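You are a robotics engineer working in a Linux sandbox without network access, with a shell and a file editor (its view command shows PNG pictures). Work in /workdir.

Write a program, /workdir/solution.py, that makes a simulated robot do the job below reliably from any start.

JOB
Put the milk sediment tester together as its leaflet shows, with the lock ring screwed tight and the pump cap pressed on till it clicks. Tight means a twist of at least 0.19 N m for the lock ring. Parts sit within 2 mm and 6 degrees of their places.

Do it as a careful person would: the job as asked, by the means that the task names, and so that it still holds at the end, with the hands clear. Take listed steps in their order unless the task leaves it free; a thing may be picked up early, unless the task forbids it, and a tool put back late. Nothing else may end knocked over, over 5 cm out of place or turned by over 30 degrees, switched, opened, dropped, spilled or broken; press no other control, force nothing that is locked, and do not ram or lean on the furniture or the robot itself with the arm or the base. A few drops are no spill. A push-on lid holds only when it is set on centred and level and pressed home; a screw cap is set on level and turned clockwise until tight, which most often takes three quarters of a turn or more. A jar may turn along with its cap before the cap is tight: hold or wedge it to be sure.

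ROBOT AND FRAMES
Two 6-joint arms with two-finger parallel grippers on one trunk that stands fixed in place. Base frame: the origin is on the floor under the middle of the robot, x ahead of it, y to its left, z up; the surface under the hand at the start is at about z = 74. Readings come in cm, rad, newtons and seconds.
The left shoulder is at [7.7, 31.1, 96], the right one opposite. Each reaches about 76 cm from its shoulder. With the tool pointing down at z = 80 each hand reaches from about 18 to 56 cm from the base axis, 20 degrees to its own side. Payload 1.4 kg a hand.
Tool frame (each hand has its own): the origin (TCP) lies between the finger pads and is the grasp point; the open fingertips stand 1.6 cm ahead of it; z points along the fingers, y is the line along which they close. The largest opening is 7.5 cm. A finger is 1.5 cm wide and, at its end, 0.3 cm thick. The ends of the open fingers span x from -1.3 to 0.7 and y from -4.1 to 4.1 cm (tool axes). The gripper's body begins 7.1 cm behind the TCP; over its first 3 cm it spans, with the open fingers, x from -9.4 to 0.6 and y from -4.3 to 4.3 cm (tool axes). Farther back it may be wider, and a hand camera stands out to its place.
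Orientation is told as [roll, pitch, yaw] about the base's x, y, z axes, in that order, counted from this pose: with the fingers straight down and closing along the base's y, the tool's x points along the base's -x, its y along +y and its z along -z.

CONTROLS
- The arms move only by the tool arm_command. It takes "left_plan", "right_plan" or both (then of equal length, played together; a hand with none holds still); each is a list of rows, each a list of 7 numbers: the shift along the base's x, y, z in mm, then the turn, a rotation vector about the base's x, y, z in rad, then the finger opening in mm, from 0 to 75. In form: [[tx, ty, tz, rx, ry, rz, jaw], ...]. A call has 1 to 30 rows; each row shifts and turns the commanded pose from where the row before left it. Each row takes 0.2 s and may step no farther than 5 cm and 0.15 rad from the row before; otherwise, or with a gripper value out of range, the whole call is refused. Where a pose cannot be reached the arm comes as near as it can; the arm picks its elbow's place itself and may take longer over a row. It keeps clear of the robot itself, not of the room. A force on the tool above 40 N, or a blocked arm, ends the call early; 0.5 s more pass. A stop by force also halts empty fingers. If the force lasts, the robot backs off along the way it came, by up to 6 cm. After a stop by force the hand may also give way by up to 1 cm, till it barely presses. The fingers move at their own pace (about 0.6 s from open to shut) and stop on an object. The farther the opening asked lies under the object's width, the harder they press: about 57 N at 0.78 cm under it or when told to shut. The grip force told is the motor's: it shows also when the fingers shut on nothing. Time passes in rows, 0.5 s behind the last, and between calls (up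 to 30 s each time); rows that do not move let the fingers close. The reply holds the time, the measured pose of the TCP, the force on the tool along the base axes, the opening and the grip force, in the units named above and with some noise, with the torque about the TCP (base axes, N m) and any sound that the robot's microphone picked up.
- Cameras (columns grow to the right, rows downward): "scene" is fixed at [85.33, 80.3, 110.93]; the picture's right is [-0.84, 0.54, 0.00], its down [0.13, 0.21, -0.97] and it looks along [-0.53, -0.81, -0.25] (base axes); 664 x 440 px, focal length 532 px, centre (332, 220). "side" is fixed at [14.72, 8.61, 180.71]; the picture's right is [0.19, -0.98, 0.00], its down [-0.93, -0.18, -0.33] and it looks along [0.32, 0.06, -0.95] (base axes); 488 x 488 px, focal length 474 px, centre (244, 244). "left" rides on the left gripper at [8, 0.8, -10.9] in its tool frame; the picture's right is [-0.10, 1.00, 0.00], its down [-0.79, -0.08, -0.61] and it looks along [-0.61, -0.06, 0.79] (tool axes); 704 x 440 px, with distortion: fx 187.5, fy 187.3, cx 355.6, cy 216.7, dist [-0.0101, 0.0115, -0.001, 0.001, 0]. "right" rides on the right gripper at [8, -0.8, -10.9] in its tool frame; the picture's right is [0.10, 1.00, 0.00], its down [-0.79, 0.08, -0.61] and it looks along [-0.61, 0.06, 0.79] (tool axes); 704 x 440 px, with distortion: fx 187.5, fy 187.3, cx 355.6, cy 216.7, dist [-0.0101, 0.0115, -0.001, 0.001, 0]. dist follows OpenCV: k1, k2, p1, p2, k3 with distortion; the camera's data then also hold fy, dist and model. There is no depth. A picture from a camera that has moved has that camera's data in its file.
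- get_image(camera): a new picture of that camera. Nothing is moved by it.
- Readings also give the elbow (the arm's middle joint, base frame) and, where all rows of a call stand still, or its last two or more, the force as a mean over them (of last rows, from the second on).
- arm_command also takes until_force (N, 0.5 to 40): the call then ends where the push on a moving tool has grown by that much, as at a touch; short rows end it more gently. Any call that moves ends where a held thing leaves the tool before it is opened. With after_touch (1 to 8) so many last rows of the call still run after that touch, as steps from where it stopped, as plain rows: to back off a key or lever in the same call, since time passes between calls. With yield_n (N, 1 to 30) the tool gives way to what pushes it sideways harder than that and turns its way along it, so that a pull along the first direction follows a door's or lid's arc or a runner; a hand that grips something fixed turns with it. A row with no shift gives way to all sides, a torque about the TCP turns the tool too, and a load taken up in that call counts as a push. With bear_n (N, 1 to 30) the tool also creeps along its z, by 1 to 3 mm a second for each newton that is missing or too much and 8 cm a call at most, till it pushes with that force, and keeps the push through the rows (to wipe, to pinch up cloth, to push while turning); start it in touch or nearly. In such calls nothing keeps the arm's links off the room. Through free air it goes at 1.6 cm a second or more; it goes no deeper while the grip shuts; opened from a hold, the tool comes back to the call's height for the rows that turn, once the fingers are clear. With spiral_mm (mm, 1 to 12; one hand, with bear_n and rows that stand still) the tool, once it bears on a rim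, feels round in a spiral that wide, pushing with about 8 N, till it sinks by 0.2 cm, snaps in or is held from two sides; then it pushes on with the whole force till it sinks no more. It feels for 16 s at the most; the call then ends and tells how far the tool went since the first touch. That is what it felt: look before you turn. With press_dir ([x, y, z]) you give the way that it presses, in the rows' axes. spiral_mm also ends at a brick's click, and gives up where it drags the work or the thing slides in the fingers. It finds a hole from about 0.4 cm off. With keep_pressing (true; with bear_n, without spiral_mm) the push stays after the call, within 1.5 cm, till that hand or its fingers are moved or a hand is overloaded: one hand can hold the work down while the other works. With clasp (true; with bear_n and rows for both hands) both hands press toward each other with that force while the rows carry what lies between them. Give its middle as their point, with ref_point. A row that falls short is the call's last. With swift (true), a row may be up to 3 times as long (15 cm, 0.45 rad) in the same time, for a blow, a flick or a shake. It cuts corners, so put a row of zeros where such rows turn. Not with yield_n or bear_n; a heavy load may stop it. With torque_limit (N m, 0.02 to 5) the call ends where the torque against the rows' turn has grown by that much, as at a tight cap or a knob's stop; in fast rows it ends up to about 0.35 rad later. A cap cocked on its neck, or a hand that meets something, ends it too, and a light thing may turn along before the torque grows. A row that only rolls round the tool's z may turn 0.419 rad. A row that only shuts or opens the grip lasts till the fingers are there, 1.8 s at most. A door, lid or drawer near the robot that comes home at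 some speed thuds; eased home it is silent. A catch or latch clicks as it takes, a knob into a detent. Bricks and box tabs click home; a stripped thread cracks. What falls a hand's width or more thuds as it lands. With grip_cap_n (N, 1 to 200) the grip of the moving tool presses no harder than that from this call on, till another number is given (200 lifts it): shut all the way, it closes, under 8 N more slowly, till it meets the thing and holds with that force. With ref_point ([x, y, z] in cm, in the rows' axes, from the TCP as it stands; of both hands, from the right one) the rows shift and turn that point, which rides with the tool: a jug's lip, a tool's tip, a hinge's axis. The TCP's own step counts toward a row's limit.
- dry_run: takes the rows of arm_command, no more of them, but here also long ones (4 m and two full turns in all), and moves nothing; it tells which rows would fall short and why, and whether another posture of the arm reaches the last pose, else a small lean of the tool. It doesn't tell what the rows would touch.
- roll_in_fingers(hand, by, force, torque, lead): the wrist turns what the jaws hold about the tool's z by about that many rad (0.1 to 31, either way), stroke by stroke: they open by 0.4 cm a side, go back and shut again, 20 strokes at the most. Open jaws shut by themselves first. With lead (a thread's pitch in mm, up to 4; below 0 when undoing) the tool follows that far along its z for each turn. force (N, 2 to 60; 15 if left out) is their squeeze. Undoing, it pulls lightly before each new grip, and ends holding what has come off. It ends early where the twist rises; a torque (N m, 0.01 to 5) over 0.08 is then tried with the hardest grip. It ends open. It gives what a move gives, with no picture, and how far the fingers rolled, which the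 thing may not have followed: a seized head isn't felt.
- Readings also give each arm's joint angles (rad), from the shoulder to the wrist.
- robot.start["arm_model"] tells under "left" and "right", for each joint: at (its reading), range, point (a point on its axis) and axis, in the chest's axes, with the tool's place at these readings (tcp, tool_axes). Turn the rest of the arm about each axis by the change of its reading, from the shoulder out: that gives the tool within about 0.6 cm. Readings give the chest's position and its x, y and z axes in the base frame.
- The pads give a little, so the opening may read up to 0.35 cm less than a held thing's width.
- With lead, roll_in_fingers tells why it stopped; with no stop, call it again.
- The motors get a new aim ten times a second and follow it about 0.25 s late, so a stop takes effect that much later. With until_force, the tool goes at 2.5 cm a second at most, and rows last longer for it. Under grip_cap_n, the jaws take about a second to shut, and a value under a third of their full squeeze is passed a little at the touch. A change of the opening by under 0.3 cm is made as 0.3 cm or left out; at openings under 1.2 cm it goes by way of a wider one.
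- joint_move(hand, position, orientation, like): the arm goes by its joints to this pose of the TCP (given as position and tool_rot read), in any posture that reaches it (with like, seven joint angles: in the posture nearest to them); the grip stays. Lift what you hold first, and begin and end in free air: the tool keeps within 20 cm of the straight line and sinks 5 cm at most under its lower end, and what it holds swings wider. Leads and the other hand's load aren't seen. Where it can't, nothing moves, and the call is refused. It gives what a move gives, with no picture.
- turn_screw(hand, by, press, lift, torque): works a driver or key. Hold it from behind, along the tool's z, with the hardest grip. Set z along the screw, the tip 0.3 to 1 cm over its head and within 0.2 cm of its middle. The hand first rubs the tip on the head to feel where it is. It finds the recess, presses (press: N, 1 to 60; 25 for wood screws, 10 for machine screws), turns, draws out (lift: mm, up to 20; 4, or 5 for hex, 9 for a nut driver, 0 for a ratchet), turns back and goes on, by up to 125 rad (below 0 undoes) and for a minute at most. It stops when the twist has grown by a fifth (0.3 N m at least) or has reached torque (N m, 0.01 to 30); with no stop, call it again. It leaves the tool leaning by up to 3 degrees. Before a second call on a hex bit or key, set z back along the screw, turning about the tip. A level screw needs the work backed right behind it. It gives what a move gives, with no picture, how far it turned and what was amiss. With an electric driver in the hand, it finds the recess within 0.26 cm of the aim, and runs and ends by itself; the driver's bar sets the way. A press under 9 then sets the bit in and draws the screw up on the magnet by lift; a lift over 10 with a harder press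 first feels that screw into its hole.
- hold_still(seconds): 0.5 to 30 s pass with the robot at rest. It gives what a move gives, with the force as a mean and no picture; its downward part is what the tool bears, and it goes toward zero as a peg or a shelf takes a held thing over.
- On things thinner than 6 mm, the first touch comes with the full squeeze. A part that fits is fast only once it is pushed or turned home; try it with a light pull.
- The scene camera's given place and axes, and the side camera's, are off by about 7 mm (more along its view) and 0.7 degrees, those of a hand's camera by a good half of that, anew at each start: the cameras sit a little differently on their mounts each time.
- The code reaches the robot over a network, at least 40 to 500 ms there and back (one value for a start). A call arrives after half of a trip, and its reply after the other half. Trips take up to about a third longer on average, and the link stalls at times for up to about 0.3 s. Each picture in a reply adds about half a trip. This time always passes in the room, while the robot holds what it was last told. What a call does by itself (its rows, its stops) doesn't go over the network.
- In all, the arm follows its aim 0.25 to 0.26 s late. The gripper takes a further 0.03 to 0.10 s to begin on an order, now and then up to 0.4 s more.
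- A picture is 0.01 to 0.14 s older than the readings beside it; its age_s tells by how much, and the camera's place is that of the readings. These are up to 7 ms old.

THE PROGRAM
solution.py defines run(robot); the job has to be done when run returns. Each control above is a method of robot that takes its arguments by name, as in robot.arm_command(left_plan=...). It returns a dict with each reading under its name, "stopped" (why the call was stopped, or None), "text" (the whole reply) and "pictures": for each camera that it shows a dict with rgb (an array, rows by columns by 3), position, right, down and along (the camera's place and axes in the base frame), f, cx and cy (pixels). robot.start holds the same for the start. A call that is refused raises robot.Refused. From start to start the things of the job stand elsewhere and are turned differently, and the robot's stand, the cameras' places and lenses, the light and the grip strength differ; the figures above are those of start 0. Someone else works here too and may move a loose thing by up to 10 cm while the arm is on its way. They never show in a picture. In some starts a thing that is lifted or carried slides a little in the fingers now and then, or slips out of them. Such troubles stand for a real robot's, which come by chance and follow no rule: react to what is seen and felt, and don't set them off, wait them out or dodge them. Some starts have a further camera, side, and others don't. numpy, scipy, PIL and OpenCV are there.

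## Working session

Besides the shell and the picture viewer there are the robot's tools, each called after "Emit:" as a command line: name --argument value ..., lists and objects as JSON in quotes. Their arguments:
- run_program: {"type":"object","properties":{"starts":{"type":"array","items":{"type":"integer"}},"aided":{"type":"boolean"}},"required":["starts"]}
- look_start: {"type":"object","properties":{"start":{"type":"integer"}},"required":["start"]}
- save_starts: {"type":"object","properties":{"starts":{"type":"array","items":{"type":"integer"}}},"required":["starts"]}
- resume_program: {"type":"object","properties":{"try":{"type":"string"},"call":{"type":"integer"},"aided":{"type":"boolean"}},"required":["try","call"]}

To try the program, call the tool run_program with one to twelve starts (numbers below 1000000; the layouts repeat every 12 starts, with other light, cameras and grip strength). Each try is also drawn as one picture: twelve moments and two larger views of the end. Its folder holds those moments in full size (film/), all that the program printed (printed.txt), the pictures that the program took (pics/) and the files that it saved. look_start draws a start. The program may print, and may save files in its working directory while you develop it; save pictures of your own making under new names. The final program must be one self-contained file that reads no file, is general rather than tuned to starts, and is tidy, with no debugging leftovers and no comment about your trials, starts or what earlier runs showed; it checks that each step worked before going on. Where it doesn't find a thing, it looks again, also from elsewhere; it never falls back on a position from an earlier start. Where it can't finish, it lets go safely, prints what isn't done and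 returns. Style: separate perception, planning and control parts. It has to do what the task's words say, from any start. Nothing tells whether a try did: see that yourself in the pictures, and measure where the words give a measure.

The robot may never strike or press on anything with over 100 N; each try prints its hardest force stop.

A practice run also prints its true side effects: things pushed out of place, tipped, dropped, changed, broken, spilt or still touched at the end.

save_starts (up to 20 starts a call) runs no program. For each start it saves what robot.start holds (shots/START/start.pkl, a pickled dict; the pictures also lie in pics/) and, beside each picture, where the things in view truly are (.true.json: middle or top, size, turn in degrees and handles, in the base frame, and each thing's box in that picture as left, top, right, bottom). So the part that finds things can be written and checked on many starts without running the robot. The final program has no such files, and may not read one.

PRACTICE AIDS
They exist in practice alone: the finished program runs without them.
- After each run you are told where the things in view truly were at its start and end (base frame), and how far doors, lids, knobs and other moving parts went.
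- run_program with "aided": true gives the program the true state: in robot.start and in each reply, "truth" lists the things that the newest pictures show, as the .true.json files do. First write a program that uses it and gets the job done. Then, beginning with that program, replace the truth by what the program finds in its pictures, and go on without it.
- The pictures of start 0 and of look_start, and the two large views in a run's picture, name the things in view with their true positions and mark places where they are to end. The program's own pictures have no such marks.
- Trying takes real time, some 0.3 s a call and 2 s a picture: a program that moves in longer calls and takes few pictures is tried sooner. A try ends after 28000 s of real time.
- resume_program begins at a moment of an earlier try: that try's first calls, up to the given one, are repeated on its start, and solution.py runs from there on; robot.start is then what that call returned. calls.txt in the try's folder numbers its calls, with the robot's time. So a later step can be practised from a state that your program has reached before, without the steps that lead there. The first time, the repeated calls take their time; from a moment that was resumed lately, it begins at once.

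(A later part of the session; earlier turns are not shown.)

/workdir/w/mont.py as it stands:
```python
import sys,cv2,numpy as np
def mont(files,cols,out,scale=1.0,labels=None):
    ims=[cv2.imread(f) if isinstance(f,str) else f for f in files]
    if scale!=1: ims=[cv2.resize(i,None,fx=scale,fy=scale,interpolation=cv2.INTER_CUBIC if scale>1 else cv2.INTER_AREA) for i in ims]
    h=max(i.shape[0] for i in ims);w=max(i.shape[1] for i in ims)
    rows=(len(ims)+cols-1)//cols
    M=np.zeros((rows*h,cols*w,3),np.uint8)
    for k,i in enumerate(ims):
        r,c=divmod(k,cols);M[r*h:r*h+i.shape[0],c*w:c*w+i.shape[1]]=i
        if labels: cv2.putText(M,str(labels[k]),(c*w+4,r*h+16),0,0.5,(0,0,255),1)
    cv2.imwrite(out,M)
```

```bash
cd /workdir; ls -R runs/003_start5 | head -40; cut -c1-900 runs/003_start5/printed.txt | head -120; head -5 runs/003_start5/calls.txt
```

```text
runs/003_start5:
calls.txt
film
film.png
pics
printed.txt
solution.py

runs/003_start5/film:
00_0s.png
01_6s.png
02_11s.png
03_11s.png
04_16s.png
05_22s.png
06_27s.png
07_32s.png
08_37s.png
09_37s.png
10_43s.png
11_45s.png

runs/003_start5/pics:
000_left.json
000_left.png
000_right.json
000_right.png
000_scene.json
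000_scene.png
000_side.json
000_side.png
002_right.json
002_right.png
/workdir/runs/003_start5 ['.link', 'solution.py', 'printed.txt', 'pics']
['Refused', 'start']
dict_keys(['stopped', 'text', 'time', 'left_position', 'left_tool_rot', 'left_wrist_force', 'left_ft_torque', 'left_opening', 'left_finger_force', 'left_joint angles', 'left_elbow', 'right_position', 'right_tool_rot', 'right_wrist_force', 'right_ft_torque', 'right_opening', 'right_finger_force', 'right_joint angles', 'right_elbow', 'chest position', 'chest axes', 'truth', 'pictures', 'arm_model'])
[{'name': 'drain insert', 'centre': [61.4, -13.3, 75.1], 'size': [4.5, 4.5, 2.3], 'yaw': 22.0, 'tilt': 0, 'foot_top_z': [74.0, 76.3]}, {'name': 'sieve disc', 'centre': [50.4, 4.3, 76.7], 'size': [3.5, 3.5, 1.0], 'yaw': -92.0, 'tilt': 0, 'foot_top_z': [76.2, 77.2]}, {'name': 'seal ring', 'centre': [53.7, 13.7, 74.7], 'size': [4.5, 4.5, 1.4], 'yaw': 133.0, 'tilt': 0, 'foot_top_z': [74.0, 75.4]}, {'name': 'filter pad', 'centre': [42.8, 4.2, 76.4], 'size': [3.4, 3.4, 0.4], 'yaw': -89.0, 'tilt': 0, 'foot_top_z': [76.2, 76.6]}, {'name': 'tester barrel', 'centre': [54.9, -35.5, 79.0], 'size': [4.5, 4.5, 10.0], 'yaw': -140.0, 'tilt': 0, 'foot_top_z': [74.0, 84.0]}, {'name': 'lock ring', 'centre': [39.8, -15.3, 76.2], 'size': [5.8, 5.8, 4.5], 'yaw': 7.0, 'tilt': 0, 'foot_top_z': [74.0, 78.5]}, {'name': 'pump cap', 'centre': [44.7, -28.2, 76.4], 'size': [4.9, 4.9, 8.1], 'yaw': 99.0, 'tilt': 89, 'f
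0.27981066703796387 dict_keys(['stopped', 'text', 'time', 'left_position', 'left_tool_rot', 'left_wrist_force', 'left_ft_torque', 'left_opening', 'left_finger_force', 'left_joint angles', 'left_elbow', 'right_position', 'right_tool_rot', 'right_wrist_force', 'right_ft_torque', 'right_opening', 'right_finger_force', 'right_joint angles', 'right_elbow', "right joints allow a turn about the tool's z of", 'chest position', 'chest axes', 'truth', 'pictures']) []
time: 1.5
left_position: [29.59, 40.3, 97.9]
left_tool_rot: [0.011, 0.007, 0.002]
left_wrist_force: [0.1, 0.5, -0.1]
left_ft_torque: [-0.01, 0.02, -0.02]
left_opening: 7.5
left_finger_force: 0.0
left_joint angles: [-0.346, 0.101, 0.0, 1.723, 1.319, 1.583, -0.344]
left_elbow: [10.37, 31.62, 122.32]
right_position: [42.63, -19.22, 94.34]
right_tool_rot: [0.007, -0.006, 0.002]
right_wrist_force: [-6.2, -2.4, -2.9]
right_ft_torque: [0.04, -0.08, 0.03]
right_opening: 7.5
right_finger_force: 0.0
right_joint angles: [0.255, 0.606, 0.0, 1.176, 1.353, 1.566, 0.253]
right_elbow: [22.49, -25.71, 117.7]
right joints allow a turn about the tool's z of: [1.745, -2.443]
chest position: [-0.0, -0.02, 95.99]
chest axes: [[1.0, 0.0, 0.0], [0.0, 1.0, 0.0], [0.0, 0.0, 1.0]]
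0.5312652587890625 dict_keys(['stopped', 'text', 'taken', 'truth', 'pictures'])
taken
0.20166277885437012 dict_keys(['stopped', 'text', 'time', 'left_position', 'left_tool_rot', 'left_wrist_force', 'left_mean force', 'left_ft_torque', 'left_opening', 'left_finger_force', 'left_joint angles', 'left_elbow', 'right_position', 'right_tool_rot', 'right_wrist_force', 'right_mean force', 'right_ft_torque', 'right_opening', 'right_finger_force', 'right_joint angles', 'right_elbow', 'chest position', 'chest axes', 'truth', 'pictures'])
time: 2.9
left_position: [29.59, 40.3, 97.9]
left_tool_rot: [0.011, 0.007, 0.002]
left_wrist_force: [0.4, 1.0, -0.7]
left_mean force: [-0.26, -0.17, -0.23]
left_ft_torque: [-0.02, 0.02, -0.01]
left_opening: 7.5
left_finger_force: 0.1
left_joint angles: [-0.346, 0.101, 0.0, 1.723, 1.319, 1.583, -0.344]
left_elbow: [10.37, 31.62, 122.32]
right_position: [42.77, -19.16, 94.34]
right_tool_rot: [0.009, -0.009, 0.003]
right_wrist_force: [-2.4, -1.1, -1.3]
right_mean force: [-2.24, -0.96, -0.9]
right_ft_torque: [0.02, -0.02, 0.06]
right_opening: 7.5
right_finger_force: 0.0
right_joint angles: [0.255, 0.609, 0.0, 1.171, 1.351, 1.564, 0.253]
right_elbow: [22.59, -25.7, 117.7]
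chest position: [-0.0, -0.02, 95.99]
chest axes: [[1.0, 0.0, 0.0], [0.0, 1.0, 0.0], [0.0, 0.0, 1.0]]
{'stopped': None, 'text': 'right hand would fall short: row 1 (row 1: joint 4 at its end (1 is at the shoulder); short by 17.1 cm and 0.0 rad; no clear posture reaches the last pose from here)', 'right hand would fall short': 'row 1 (row 1: joint 4 at its end (1 is at the shoulder); short by 17.1 cm and 0.0 rad; no clear posture reaches the last pose from here)', 'truth': [{'name': 'drain insert', 'centre': [61.4, -13.3, 75.1], 'size': [4.5, 4.5, 2.3], 'yaw': 22.0, 'tilt': 0, 'foot_top_z': [74.0, 76.3]}, {'name': 'sieve disc', 'centre': [50.4, 4.3, 76.7], 'size': [3.5, 3.5, 1.0], 'yaw': -92.0, 'tilt': 0, 'foot_top_z': [76.2, 77.2]}, {'name': 'seal ring', 'centre': [53.7, 13.7, 74.7], 'size': [4.5, 4.5, 1.4], 'yaw': 133.0, 'tilt': 0, 'foot_top_z': [74.0, 75.4]}, {'name': 'filter pad', 'centre': [42.8, 4.2, 76.4], 'size': [3.4, 3.4, 0.4], 'yaw': -89.0, 'tilt': 0, 'foot_top_z': [76.2, 76.6]
0.16 4.0 [42.83, -19.14, 94.36] [0.007, -0.005, 0.004] [-7.7, -2.3, -2.4] [0.255, 0.616, 0.0, 1.161, 1.358, 1.564, 0.253]
0.17 4.8 [42.91, -19.15, 94.42] [0.009, -0.007, 0.002] [-1.6, -0.8, -0.7] [0.255, 0.616, 0.0, 1.157, 1.358, 1.564, 0.253]
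0.17 5.7 [43.04, -19.12, 94.4] [0.009, -0.007, 0.002] [-1.1, -0.3, 0.5] [0.255, 0.625, 0.0, 1.145, 1.363, 1.564, 0.253]
0.26 6.6 [43.15, -19.09, 94.34] [0.007, -0.005, 0.002] [-3.3, -2.4, -0.7] [0.255, 0.632, 0.0, 1.136, 1.368, 1.564, 0.253]
0.16 7.5 [43.23, -19.12, 94.34] [0.009, -0.005, 0.002] [-3.4, -0.6, -1.1] [0.253, 0.635, 0.0, 1.133, 1.368, 1.564, 0.251]
0.16 8.3 [43.32, -19.12, 94.31] [0.007, -0.005, 0.002] [-2.1, -0.5, -1.5] [0.253, 0.639, 0.0, 1.127, 1.37, 1.564, 0.251]
0.16 9.2 [43.43, -19.09, 94.31] [0.007, -0.005, 0.0] [-3.8, -0.6, -0.9] [0.253, 0.644, 0.0, 1.117, 1.374, 1.564, 0.253]
0.16 10.1 [43.48, -19.08, 94.32] [0.007, -0.005, 0.0] [-2.9, -1.2, -0.8] [0.253, 0.646, 0.0, 1.114, 1.375, 1.564, 0.251]
11.0 [43.48, -19.1, 94.32] [0.009, -0.007, 0.0] [0.5, 0.7, 0.8] [0.253, 0.646, 0.0, 1.114, 1.375, 1.564, 0.251]
11.8 [43.4, -19.07, 94.28] [0.007, -0.004, 0.002] [1.5, 0.1, -0.6] [0.253, 0.646, 0.0, 1.115, 1.374, 1.564, 0.253]
12.7 [43.25, -19.14, 94.11] [0.006, 0.004, 0.0] [6.6, 2.1, 1.8] [0.253, 0.644, 0.0, 1.126, 1.374, 1.564, 0.253]
13.6 [43.22, -19.11, 94.08] [0.006, 0.004, 0.002] [2.1, -0.2, 0.4] [0.253, 0.646, 0.0, 1.126, 1.374, 1.564, 0.253]
14.4 [42.99, -19.12, 94.03] [0.005, 0.007, 0.002] [3.1, 0.7, 0.6] [0.255, 0.639, 0.0, 1.14, 1.368, 1.564, 0.253]
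15.4 [42.93, -19.14, 94.05] [0.005, 0.007, 0.002] [2.3, 0.6, 0.9] [0.255, 0.635, 0.0, 1.143, 1.368, 1.564, 0.253]
16.3 [42.75, -19.15, 94.03] [0.005, 0.005, 0.002] [2.3, 0.3, 1.1] [0.255, 0.627, 0.0, 1.159, 1.361, 1.564, 0.253]
17.1 [42.72, -19.16, 94.06] [0.005, 0.005, 0.002] [3.0, -0.8, 0.5] [0.255, 0.623, 0.0, 1.162, 1.36, 1.564, 0.253]
18.0 [42.7, -19.07, 94.09] [0.005, 0.005, 0.002] [1.7, -0.2, 0.1] [0.257, 0.623, 0.0, 1.162, 1.36, 1.564, 0.255]
18.9 [42.72, -18.97, 94.07] [0.005, 0.004, 0.002] [1.3, 0.2, -0.4] [0.26, 0.623, 0.0, 1.162, 1.36, 1.564, 0.257]
19.8 [42.69, -18.92, 94.04] [0.005, 0.005, 0.002] [-6.2, -2.1, -2.1] [0.262, 0.623, 0.0, 1.162, 1.358, 1.564, 0.258]
20.6 [42.73, -18.79, 94.14] [0.007, 0.002, 0.003] [-1.5, -0.1, -0.5] [0.264, 0.623, 0.0, 1.159, 1.36, 1.564, 0.262]
21.5 [42.74, -18.7, 94.16] [0.007, 0.0, 0.002] [0.7, 0.2, 0.0] [0.265, 0.623, 0.0, 1.159, 1.358, 1.564, 0.264]
22.4 [42.7, -18.52, 94.18] [0.007, 0.0, 0.002] [-1.6, 0.2, -0.3] [0.271, 0.623, 0.0, 1.157, 1.36, 1.564, 0.267]
23.3 [42.71, -18.5, 94.16] [0.007, 0.0, 0.002] [-1.2, -0.8, -0.8] [0.271, 0.623, 0.0, 1.157, 1.358, 1.564, 0.267]
24.2 [42.66, -18.38, 94.19] [0.007, 0.0, 0.002] [-2.0, -1.3, -1.2] [0.274, 0.623, 0.0, 1.157, 1.36, 1.564, 0.271]
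25.0 [42.68, -18.43, 94.2] [0.007, 0.0, 0.002] [-1.7, -1.0, 0.1] [0.272, 0.623, 0.0, 1.157, 1.36, 1.564, 0.271]
25.9 [42.69, -18.44, 94.16] [0.007, 0.0, 0.002] [-5.2, -1.0, -1.7] [0.272, 0.623, 0.0, 1.157, 1.36, 1.564, 0.271]
26.8 [42.73, -18.52, 94.19] [0.007, -0.002, 0.0] [0.8, -0.1, 0.9] [0.271, 0.623, 0.0, 1.157, 1.358, 1.564, 0.271]
27.7 [42.71, -18.6, 94.18] [0.007, 0.0, 0.0] [1.8, 0.9, 0.5] [0.269, 0.623, 0.0, 1.159, 1.358, 1.564, 0.269]
28.5 [42.71, -18.64, 94.18] [0.007, 0.0, 0.0] [0.3, 0.4, -0.5] [0.267, 0.623, 0.0, 1.159, 1.358, 1.564, 0.269]
29.4 [42.74, -18.81, 94.09] [0.005, 0.002, 0.0] [2.5, 1.4, 0.2] [0.264, 0.623, 0.0, 1.161, 1.358, 1.566, 0.264]
30.3 [42.7, -18.86, 94.06] [0.005, 0.002, 0.0] [2.3, 1.0, 0.5] [0.262, 0.621, 0.0, 1.164, 1.356, 1.566, 0.262]
31.3 [42.71, -18.98, 94.09] [0.005, 0.004, 0.0] [1.1, 1.0, 0.6] [0.26, 0.621, 0.0, 1.164, 1.358, 1.566, 0.26]
32.1 [42.7, -18.97, 94.1] [0.005, 0.004, 0.0] [0.7, 0.0, -0.7] [0.26, 0.621, 0.0, 1.164, 1.358, 1.566, 0.26]
33.0 [42.67, -18.98, 94.11] [0.005, 0.005, 0.0] [-0.9, -0.1, -0.5] [0.26, 0.621, 0.0, 1.164, 1.36, 1.566, 0.26]
33.9 [42.64, -18.96, 94.16] [0.005, 0.005, 0.0] [-0.4, 0.6, -0.7] [0.26, 0.621, 0.0, 1.161, 1.363, 1.566, 0.26]
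34.8 [42.67, -19.02, 94.27] [0.005, 0.005, 0.0] [-4.9, -2.0, -3.1] [0.258, 0.621, 0.0, 1.155, 1.368, 1.566, 0.258]
35.6 [42.6, -19.02, 94.35] [0.003, 0.007, 0.0] [-0.6, 0.3, -1.5] [0.26, 0.621, 0.0, 1.155, 1.37, 1.566, 0.258]
36.5 [42.71, -19.01, 94.6] [0.005, 0.002, 0.0] [-1.6, 0.3, -0.5] [0.26, 0.621, 0.0, 1.143, 1.377, 1.566, 0.258]
37.4 [42.7, -19.03, 94.67] [0.005, 0.004, 0.0] [-0.7, 0.1, -0.5] [0.258, 0.621, 0.0, 1.141, 1.381, 1.566, 0.258]
38.3 [42.62, -18.92, 94.69] [0.005, 0.005, 0.002] [-5.6, -1.4, -2.5] [0.262, 0.621, 0.0, 1.14, 1.384, 1.566, 0.26]
39.1 [42.69, -18.99, 94.76] [0.005, 0.002, 0.0] [-0.3, 0.2, -0.5] [0.26, 0.621, 0.0, 1.136, 1.384, 1.566, 0.258]
40.0 [42.71, -18.99, 94.75] [0.005, 0.002, 0.0] [0.2, 0.4, 0.1] [0.258, 0.621, 0.0, 1.136, 1.382, 1.566, 0.258]
40.9 [42.73, -19.0, 94.69] [0.005, 0.002, 0.0] [0.8, 0.3, 1.3] [0.258, 0.621, 0.0, 1.138, 1.381, 1.566, 0.258]
41.8 [42.74, -19.02, 94.58] [0.005, 0.002, 0.0] [1.2, 0.1, 0.6] [0.258, 0.621, 0.0, 1.143, 1.377, 1.566, 0.258]
42.7 [42.69, -19.03, 94.41] [0.005, 0.003, 0.0] [1.5, 0.9, 1.5] [0.258, 0.621, 0.0, 1.15, 1.372, 1.566, 0.258]
43.5 [42.67, -19.04, 94.3] [0.005, 0.003, 0.0] [2.6, 1.3, 1.2] [0.258, 0.621, 0.0, 1.155, 1.367, 1.566, 0.258]
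44.4 [42.66, -19.04, 94.21] [0.005, 0.005, 0.0] [1.6, 0.9, 0.8] [0.258, 0.621, 0.0, 1.161, 1.363, 1.566, 0.258]
45.3 [42.66, -19.0, 94.11] [0.005, 0.004, 0.0] [1.7, 0.5, 1.2] [0.26, 0.621, 0.0, 1.164, 1.36, 1.566, 0.258]
1 1.5 s arm_command
2 1.6 s get_image
3 2.9 s hold_still
4 3.1 s dry_run
5 4.0 s arm_command
```

```bash
cd /workdir; cat > w/kin.py <<'E'
import numpy as np, pickle
from scipy.spatial.transform import Rotation as Rot
R0=np.diag([-1.,1,-1])
def rv(v): return Rot.from_rotvec(v).as_matrix()
def logr(R): return Rot.from_matrix(R).as_rotvec()
def rpy2R(r): return Rot.from_euler('xyz',r).as_matrix()@R0
class Arm:
    def __init__(s,m,chest=(0,0,96)):
        k=[0,1,3,4,5,6]
        s.at=np.array(m['at'])[k]; s.rng=np.array(m['range'])[k]
        s.pt=np.array(m['point'])[k]+chest; s.ax=np.array(m['axis'])[k]; s.ax/=np.linalg.norm(s.ax,axis=1)[:,None]
        s.tcp=np.array(m['tcp'])+chest; 
        u,_,v=np.linalg.svd(np.array(m['tool_axes']).T); s.R=u@v
    def fk(s,q,jac=False):
        R=np.eye(3);t=np.zeros(3);A=[];P=[]
        for i in range(6):
            A.append(R@s.ax[i]);P.append(R@s.pt[i]+t)
            Q=rv(s.ax[i]*(q[i]-s.at[i]))
            t=t+R@(s.pt[i]-Q@s.pt[i]);R=R@Q
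        p=R@s.tcp+t;Rt=R@s.R
        if jac:
            A=np.array(A);P=np.array(P)
            return p,Rt,np.vstack([np.cross(A,p-P).T,A.T]),P
        return p,Rt
    def ik(s,p,R,q=None,n=60):
        q=s.at.copy() if q is None else np.array(q,float)
        W=np.array([1,1,1,20,20,20.])
        for _ in range(n):
            a,b,J,_p=s.fk(q,True)
            e=np.r_[p-a,logr(R@b.T)]*W
            if np.linalg.norm(e)<1e-3: break
            J=J*W[:,None]
            d=np.linalg.solve(J.T@J+0.5*np.eye(6),J.T@e)
            d*=min(1,0.4/np.abs(d).max())
            q=np.clip(q+d,s.rng[:,0],s.rng[:,1])
        return q,np.linalg.norm(e)
def tool(yaw,tilt,roll=0):
    "fingers lean outward by tilt along heading yaw; roll about own z"
    return rv([0,0,yaw])@rv([0,-tilt,0])@R0@rv([0,0,roll])
E
python3 -c "
import sys; sys.path.insert(0,'w')
from kin import *
np.set_printoptions(precision=2,suppress=True,linewidth=200)
s=pickle.load(open('shots/5/start.pkl','rb'))
for h in ['left','right']:
  a=Arm(s['arm_model'][h])
  p,R,J,P=a.fk(np.array([0,0,np.pi/2,np.pi/2,np.pi/2,0]),True); print(p,R,P,J[3:].T,sep='\n')
print(a.fk(np.array([0.255, 0.606, 1.176, 1.353, 1.566, 0.253])))
# max reach vs tilt & z
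for z in [75,78,81,85,90,95]:
  out=[]
  for tilt in [0,10,20,30,45,60,90]:
    q=None;best=[]
    for r in np.arange(20,80,1.):
      q,e=a.ik(np.array([6+r,-30,z]),tool(0,np.radians(tilt)),q)
      if e<0.05: best.append(r)
    out.append((tilt,min(best),max(best)) if best else None)
  print(z,[(o[0],int(o[1]),int(o[2])) for o in out if o])
"

```

```text
[ 28.1   30.   104.37]
[[-1.  0.  0.]
 [ 0.  1. -0.]
 [-0. -0. -1.]]
[[  6.    30.    91.91]
 [  8.    30.    96.  ]
 [  8.    30.   122.4 ]
 [ 32.5   29.99 128.4 ]
 [ 36.45  29.99 121.  ]
 [ 32.5   30.   117.47]]
[[ 0.  0. -1.]
 [ 0.  1.  0.]
 [ 0.  1. -0.]
 [ 0.  1. -0.]
 [ 1. -0.  0.]
 [-0.  0.  1.]]
[ 28.11 -30.   104.37]
[[-1. -0.  0.]
 [-0.  1. -0.]
 [-0. -0. -1.]]
[[  6.   -30.    91.91]
 [  8.   -30.    96.  ]
 [  8.01 -30.   122.4 ]
 [ 32.5  -29.99 128.4 ]
 [ 36.45 -30.   121.  ]
 [ 32.5  -30.   117.47]]
[[ 0.  0.  1.]
 [-0.  1.  0.]
 [-0.  1.  0.]
 [-0.  1. -0.]
 [-1. -0. -0.]
 [ 0. -0. -1.]]
(array([ 42.62, -19.23,  94.38]), array([[-1.  , -0.  ,  0.01],
       [-0.  ,  1.  ,  0.01],
       [-0.01,  0.01, -1.  ]]))
75 [(0, 20, 49), (10, 20, 53), (20, 20, 57), (30, 20, 61), (45, 25, 67), (60, 33, 72)]
78 [(0, 20, 48), (10, 20, 53), (20, 20, 57), (30, 20, 61), (45, 25, 67), (60, 29, 72), (90, 57, 75)]
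81 [(0, 20, 48), (10, 20, 52), (20, 20, 56), (30, 20, 61), (45, 23, 67), (60, 30, 72), (90, 56, 76)]
85 [(0, 20, 47), (10, 20, 51), (20, 20, 56), (30, 20, 60), (45, 20, 66), (60, 28, 72), (90, 53, 77)]
90 [(0, 20, 45), (10, 20, 50), (20, 20, 54), (30, 20, 59), (45, 20, 65), (60, 20, 71), (90, 47, 77)]
95 [(0, 20, 41), (10, 20, 47), (20, 20, 52), (30, 20, 56), (45, 20, 63), (60, 20, 70), (90, 34, 77)]
```

```bash
cd /workdir; python3 -c "
import pickle,numpy as np
px=[(320,243),(223,238),(213,220),(231,224),(320,230),(249,218),(299,239),(212,289),(291,184),(210,267),(276,277),(287,201)]
for i,(u,v) in enumerate(px):
    c=pickle.load(open(f'shots/{i}/start.pkl','rb'))['pictures']['side']
    d=c['along']+c['right']*(u-c['cx'])/c['f']+c['down']*(v-c['cy'])/c['f']
    p=c['position']+d*(80.8-c['position'][2])/d[2]
    print(i,p.round(1),np.hypot(p[0]-6,p[1]+30).round(1),np.hypot(p[0]-6,p[1]-30).round(1))
"
cat > w/dev.py <<'E'
import sys,pickle,time
sys.path.insert(0,'/workdir/w')
from kin import *
np.set_printoptions(precision=2,suppress=True,linewidth=200)
class Dev:
    def __init__(s,robot):
        s.rb=robot; s.r=robot.start; s.shots=[]; s.jaw={h:s.r[h+'_opening']*10 for h in('left','right')}
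        am=robot.start.get('arm_model') or pickle.load(open('/workdir/shots/5/start.pkl','rb'))['arm_model']
        s.arm={h:Arm(am[h]) for h in('left','right')}
        s.truth={t['name']:t for t in robot.start.get('truth',[])}
    def pose(s,h): return np.array(s.r[h+'_position']),rpy2R(s.r[h+'_tool_rot'])
    def q(s,h): return np.array(s.r[h+'_joint angles'])[[0,1,3,4,5,6]]
    def rows(s,h,rows,**k):
        for i in range(0,len(rows),30):
            s.r=s.rb.arm_command(**{h+'_plan':[[float(x) for x in r] for r in rows[i:i+30]]},**k)
            if s.r['stopped']: print('stopped',s.r['stopped']); break
        return s.r
    def goto(s,h,p,R,jaw=None,step=2.5,rot=0.1,joint=False,**k):
        if jaw is not None: s.jaw[h]=jaw
        s.jaw[h]=min(75,s.jaw[h])
        p0,Ra=s.pose(h); p=np.array(p,float)
        if joint:
            a=s.arm[h];q0=s.q(h);q1,e=a.ik(p,R,q0)
            if e>0.1: print('unreach',p,e); return False
            n=int(max(np.linalg.norm(p-p0)/step,np.abs(q1-q0).max()/rot*1.5,2))+1
            P=[(p0,Ra)]+[a.fk(q0+(q1-q0)*t) for t in np.linspace(0,1,n+1)[1:-1]]+[(p,R)]
            rows=[[*((b[0]-a_[0])*10),*logr(b[1]@a_[1].T),s.jaw[h]] for a_,b in zip(P,P[1:])]
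        else:
            w=logr(R@Ra.T); n=int(max(np.linalg.norm(p-p0)/step,np.linalg.norm(w)/rot))+1
            rows=[[*((p-p0)*10/n),*(w/n),s.jaw[h]]]*n
        s.rows(h,rows,**k); return True
    def still(s,t=0.5): s.r=s.rb.hold_still(seconds=t); return s.r
    def shot(s,cam,tag=''):
        g=s.rb.get_image(camera=cam); p=g['pictures'][cam]
        for t in g.get('truth',[]): s.truth[t['name']]=t
        d=dict(cam=cam,tag=tag,pic=p,r={k:v for k,v in s.r.items() if k not in('pictures','text','arm_model')},truth=g.get('truth'))
        s.shots.append(d); return d
    def save(s,f='shots.pkl'): pickle.dump(s.shots,open(f,'wb'))
    def radial(s,h,p): return np.arctan2(p[1]-(30 if h=='left' else -30),p[0]-6)
E
cat > solution.py <<'E'
import sys; sys.path.insert(0,'/workdir/w')
from dev import *
def run(robot):
    d=Dev(robot); T={k:np.array(v['centre']) for k,v in d.truth.items()}
    base=np.array([50,-8,80.8])
    def view(h,c,tilt,up,tag,dy=0,back=0):
        y=d.radial(h,c)+dy; R=tool(y,np.radians(tilt))
        p=c+[0,0,up]-back*np.array([np.cos(y),np.sin(y),0])
        if d.goto(h,p,R,joint=True):
            d.still(); d.shot(h,tag)
    h='right'
    for tilt in (15,30,45):
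        for dy in (-0.5,0,0.5):
            view(h,base,tilt,10,'base',dy)
    for tilt in (15,30,45):
        view(h,base,tilt,4,'base')
    view(h,base,25,12,'base')
    for n,tl in (('drain insert',30),('lock ring',10),('pump cap',10)):
        view(h,T[n],tl,15,n); view(h,T[n],tl,6,n); view(h,T[n],tl,15,n)
    view(h,T['tester barrel'],20,17,'barrel')
    view(h,T['tester barrel'],20,8,'barrel')
    view(h,T['tester barrel'],20,19,'barrel')
    d.goto(h,[32,-35,98],tool(0,0),joint=True)
    h='left'
    for n in ('seal ring','sieve disc','filter pad'):
        view(h,T[n],20,15,n);view(h,T[n],20,4,n); view(h,T[n],45,4,n);view(h,T[n],20,15,n)
    view(h,base,30,10,'base');view(h,base,30,4,'base');view(h,base,30,14,'base')
    d.save()
E
```

```text
0 [51.9 -1.4 80.8] 54.1 55.6
1 [ 51.4 -10.3  80.8] 49.5 60.7
2 [51.3 -5.4 80.8] 51.5 57.5
3 [56.9 -4.2 80.8] 57.1 61.4
4 [52.9 -9.  80.8] 51.4 61.0
5 [51.8 -9.8 80.8] 50.1 60.6
6 [ 47.  -14.9  80.8] 43.7 60.8
7 [52.8 -9.7 80.8] 51.1 61.4
8 [56.3 -4.7 80.8] 56.3 61.2
9 [51.1 -0.2 80.8] 54.1 54.3
10 [51.  -0.8 80.8] 53.7 54.5
11 [ 52.2 -10.1  80.8] 50.3 61.2
```

Emit:
run_program --starts '[5]' --aided true

```text
start 5: the program ran to its end; ended at 162 s after 118 calls; force stops 0; side effects: none; picture: runs/004_start5/film.png
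truly, at the start (base frame, cm): drain insert middle [61.4, -13.3, 75.1], turned 22.0 degrees; sieve disc middle [50.4, 4.3, 76.7], turned -92.0 degrees; seal ring middle [53.7, 13.7, 74.7], turned 133.0 degrees; filter pad middle [42.8, 4.2, 76.4], turned -89.0 degrees; tester barrel middle [54.9, -35.5, 79.0], turned -140.0 degrees; lock ring middle [39.8, -15.3, 76.2], turned 7.0 degrees; pump cap middle [44.7, -28.2, 76.4], turned 99.0 degrees; test sample middle [39.0, 41.0, 78.0], turned -90.0 degrees; test sample middle [39.0, 33.5, 78.0], turned -90.0 degrees; test sample middle [39.0, 48.5, 78.0], turned -90.0 degrees; test sample middle [46.5, 41.0, 78.0], turned -90.0 degrees; test sample middle [46.5, 33.5, 78.0], turned -90.0 degrees; test sample middle [46.5, 48.5, 78.0], turned -90.0 degrees; test sample middle [54.0, 33.5, 78.0], turned -90.0 degrees; test sample middle [54.0, 48.5, 78.0], turned -90.0 degrees; clamp knob middle [46.0, -52.5, 75.1], turned -90.0 degrees
truly, at the end (base frame, cm): drain insert middle [61.4, -13.3, 75.1], turned 22.0 degrees; sieve disc middle [50.4, 4.3, 76.7], turned -92.0 degrees; seal ring middle [53.7, 13.7, 74.7], turned 133.0 degrees; filter pad middle [42.8, 4.2, 76.4], turned -89.0 degrees; tester barrel middle [54.9, -35.5, 79.0], turned -140.0 degrees; lock ring middle [39.8, -15.3, 76.2], turned 7.0 degrees; pump cap middle [44.7, -28.2, 76.4], turned 99.0 degrees; leaflet middle [78.3, -16.3, 87.3], turned -82.0 degrees; clamp knob middle [46.0, -52.5, 75.1], turned -90.0 degrees; rubber stopper middle [37.8, -60.5, 75.9], turned -90.0 degrees; rubber stopper middle [43.0, -60.5, 75.9], turned -90.0 degrees; rubber stopper middle [48.2, -60.5, 75.9], turned -90.0 degrees; rubber stopper middle [37.8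, -66.5, 75.9], turned -90.0 degrees; rubber stopper middle [43.0, -66.5, 75.9], turned -90.0 degrees; test sample middle [54.0, 33.5, 78.0], turned -90.0 degrees; test sample middle [46.5, 33.5, 78.0], turned -90.0 degrees
unreach [50.  -8.  94.8] 1.3012831352796974
```

```bash
cd /workdir; python3 -c "
import sys; sys.path.insert(0,'w')
from mont import *
import pickle
S=pickle.load(open('runs/004_start5/shots.pkl','rb'))
print(len(S),[(i,s['tag']) for i,s in enumerate(S)])
idx=[1,4,7,9,10,11,14,17,20,23,26,27]
mont([S[i]['pic']['rgb'][::-1,::-1,::-1].copy() for i in idx],3,'w/a.png',0.95,idx)
"
```

```text
39 [(0, 'base'), (1, 'base'), (2, 'base'), (3, 'base'), (4, 'base'), (5, 'base'), (6, 'base'), (7, 'base'), (8, 'base'), (9, 'base'), (10, 'base'), (11, 'base'), (12, 'base'), (13, 'drain insert'), (14, 'drain insert'), (15, 'drain insert'), (16, 'lock ring'), (17, 'lock ring'), (18, 'lock ring'), (19, 'pump cap'), (20, 'pump cap'), (21, 'pump cap'), (22, 'barrel'), (23, 'barrel'), (24, 'barrel'), (25, 'seal ring'), (26, 'seal ring'), (27, 'seal ring'), (28, 'seal ring'), (29, 'sieve disc'), (30, 'sieve disc'), (31, 'sieve disc'), (32, 'sieve disc'), (33, 'filter pad'), (34, 'filter pad'), (35, 'filter pad'), (36, 'filter pad'), (37, 'base'), (38, 'base')]
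```

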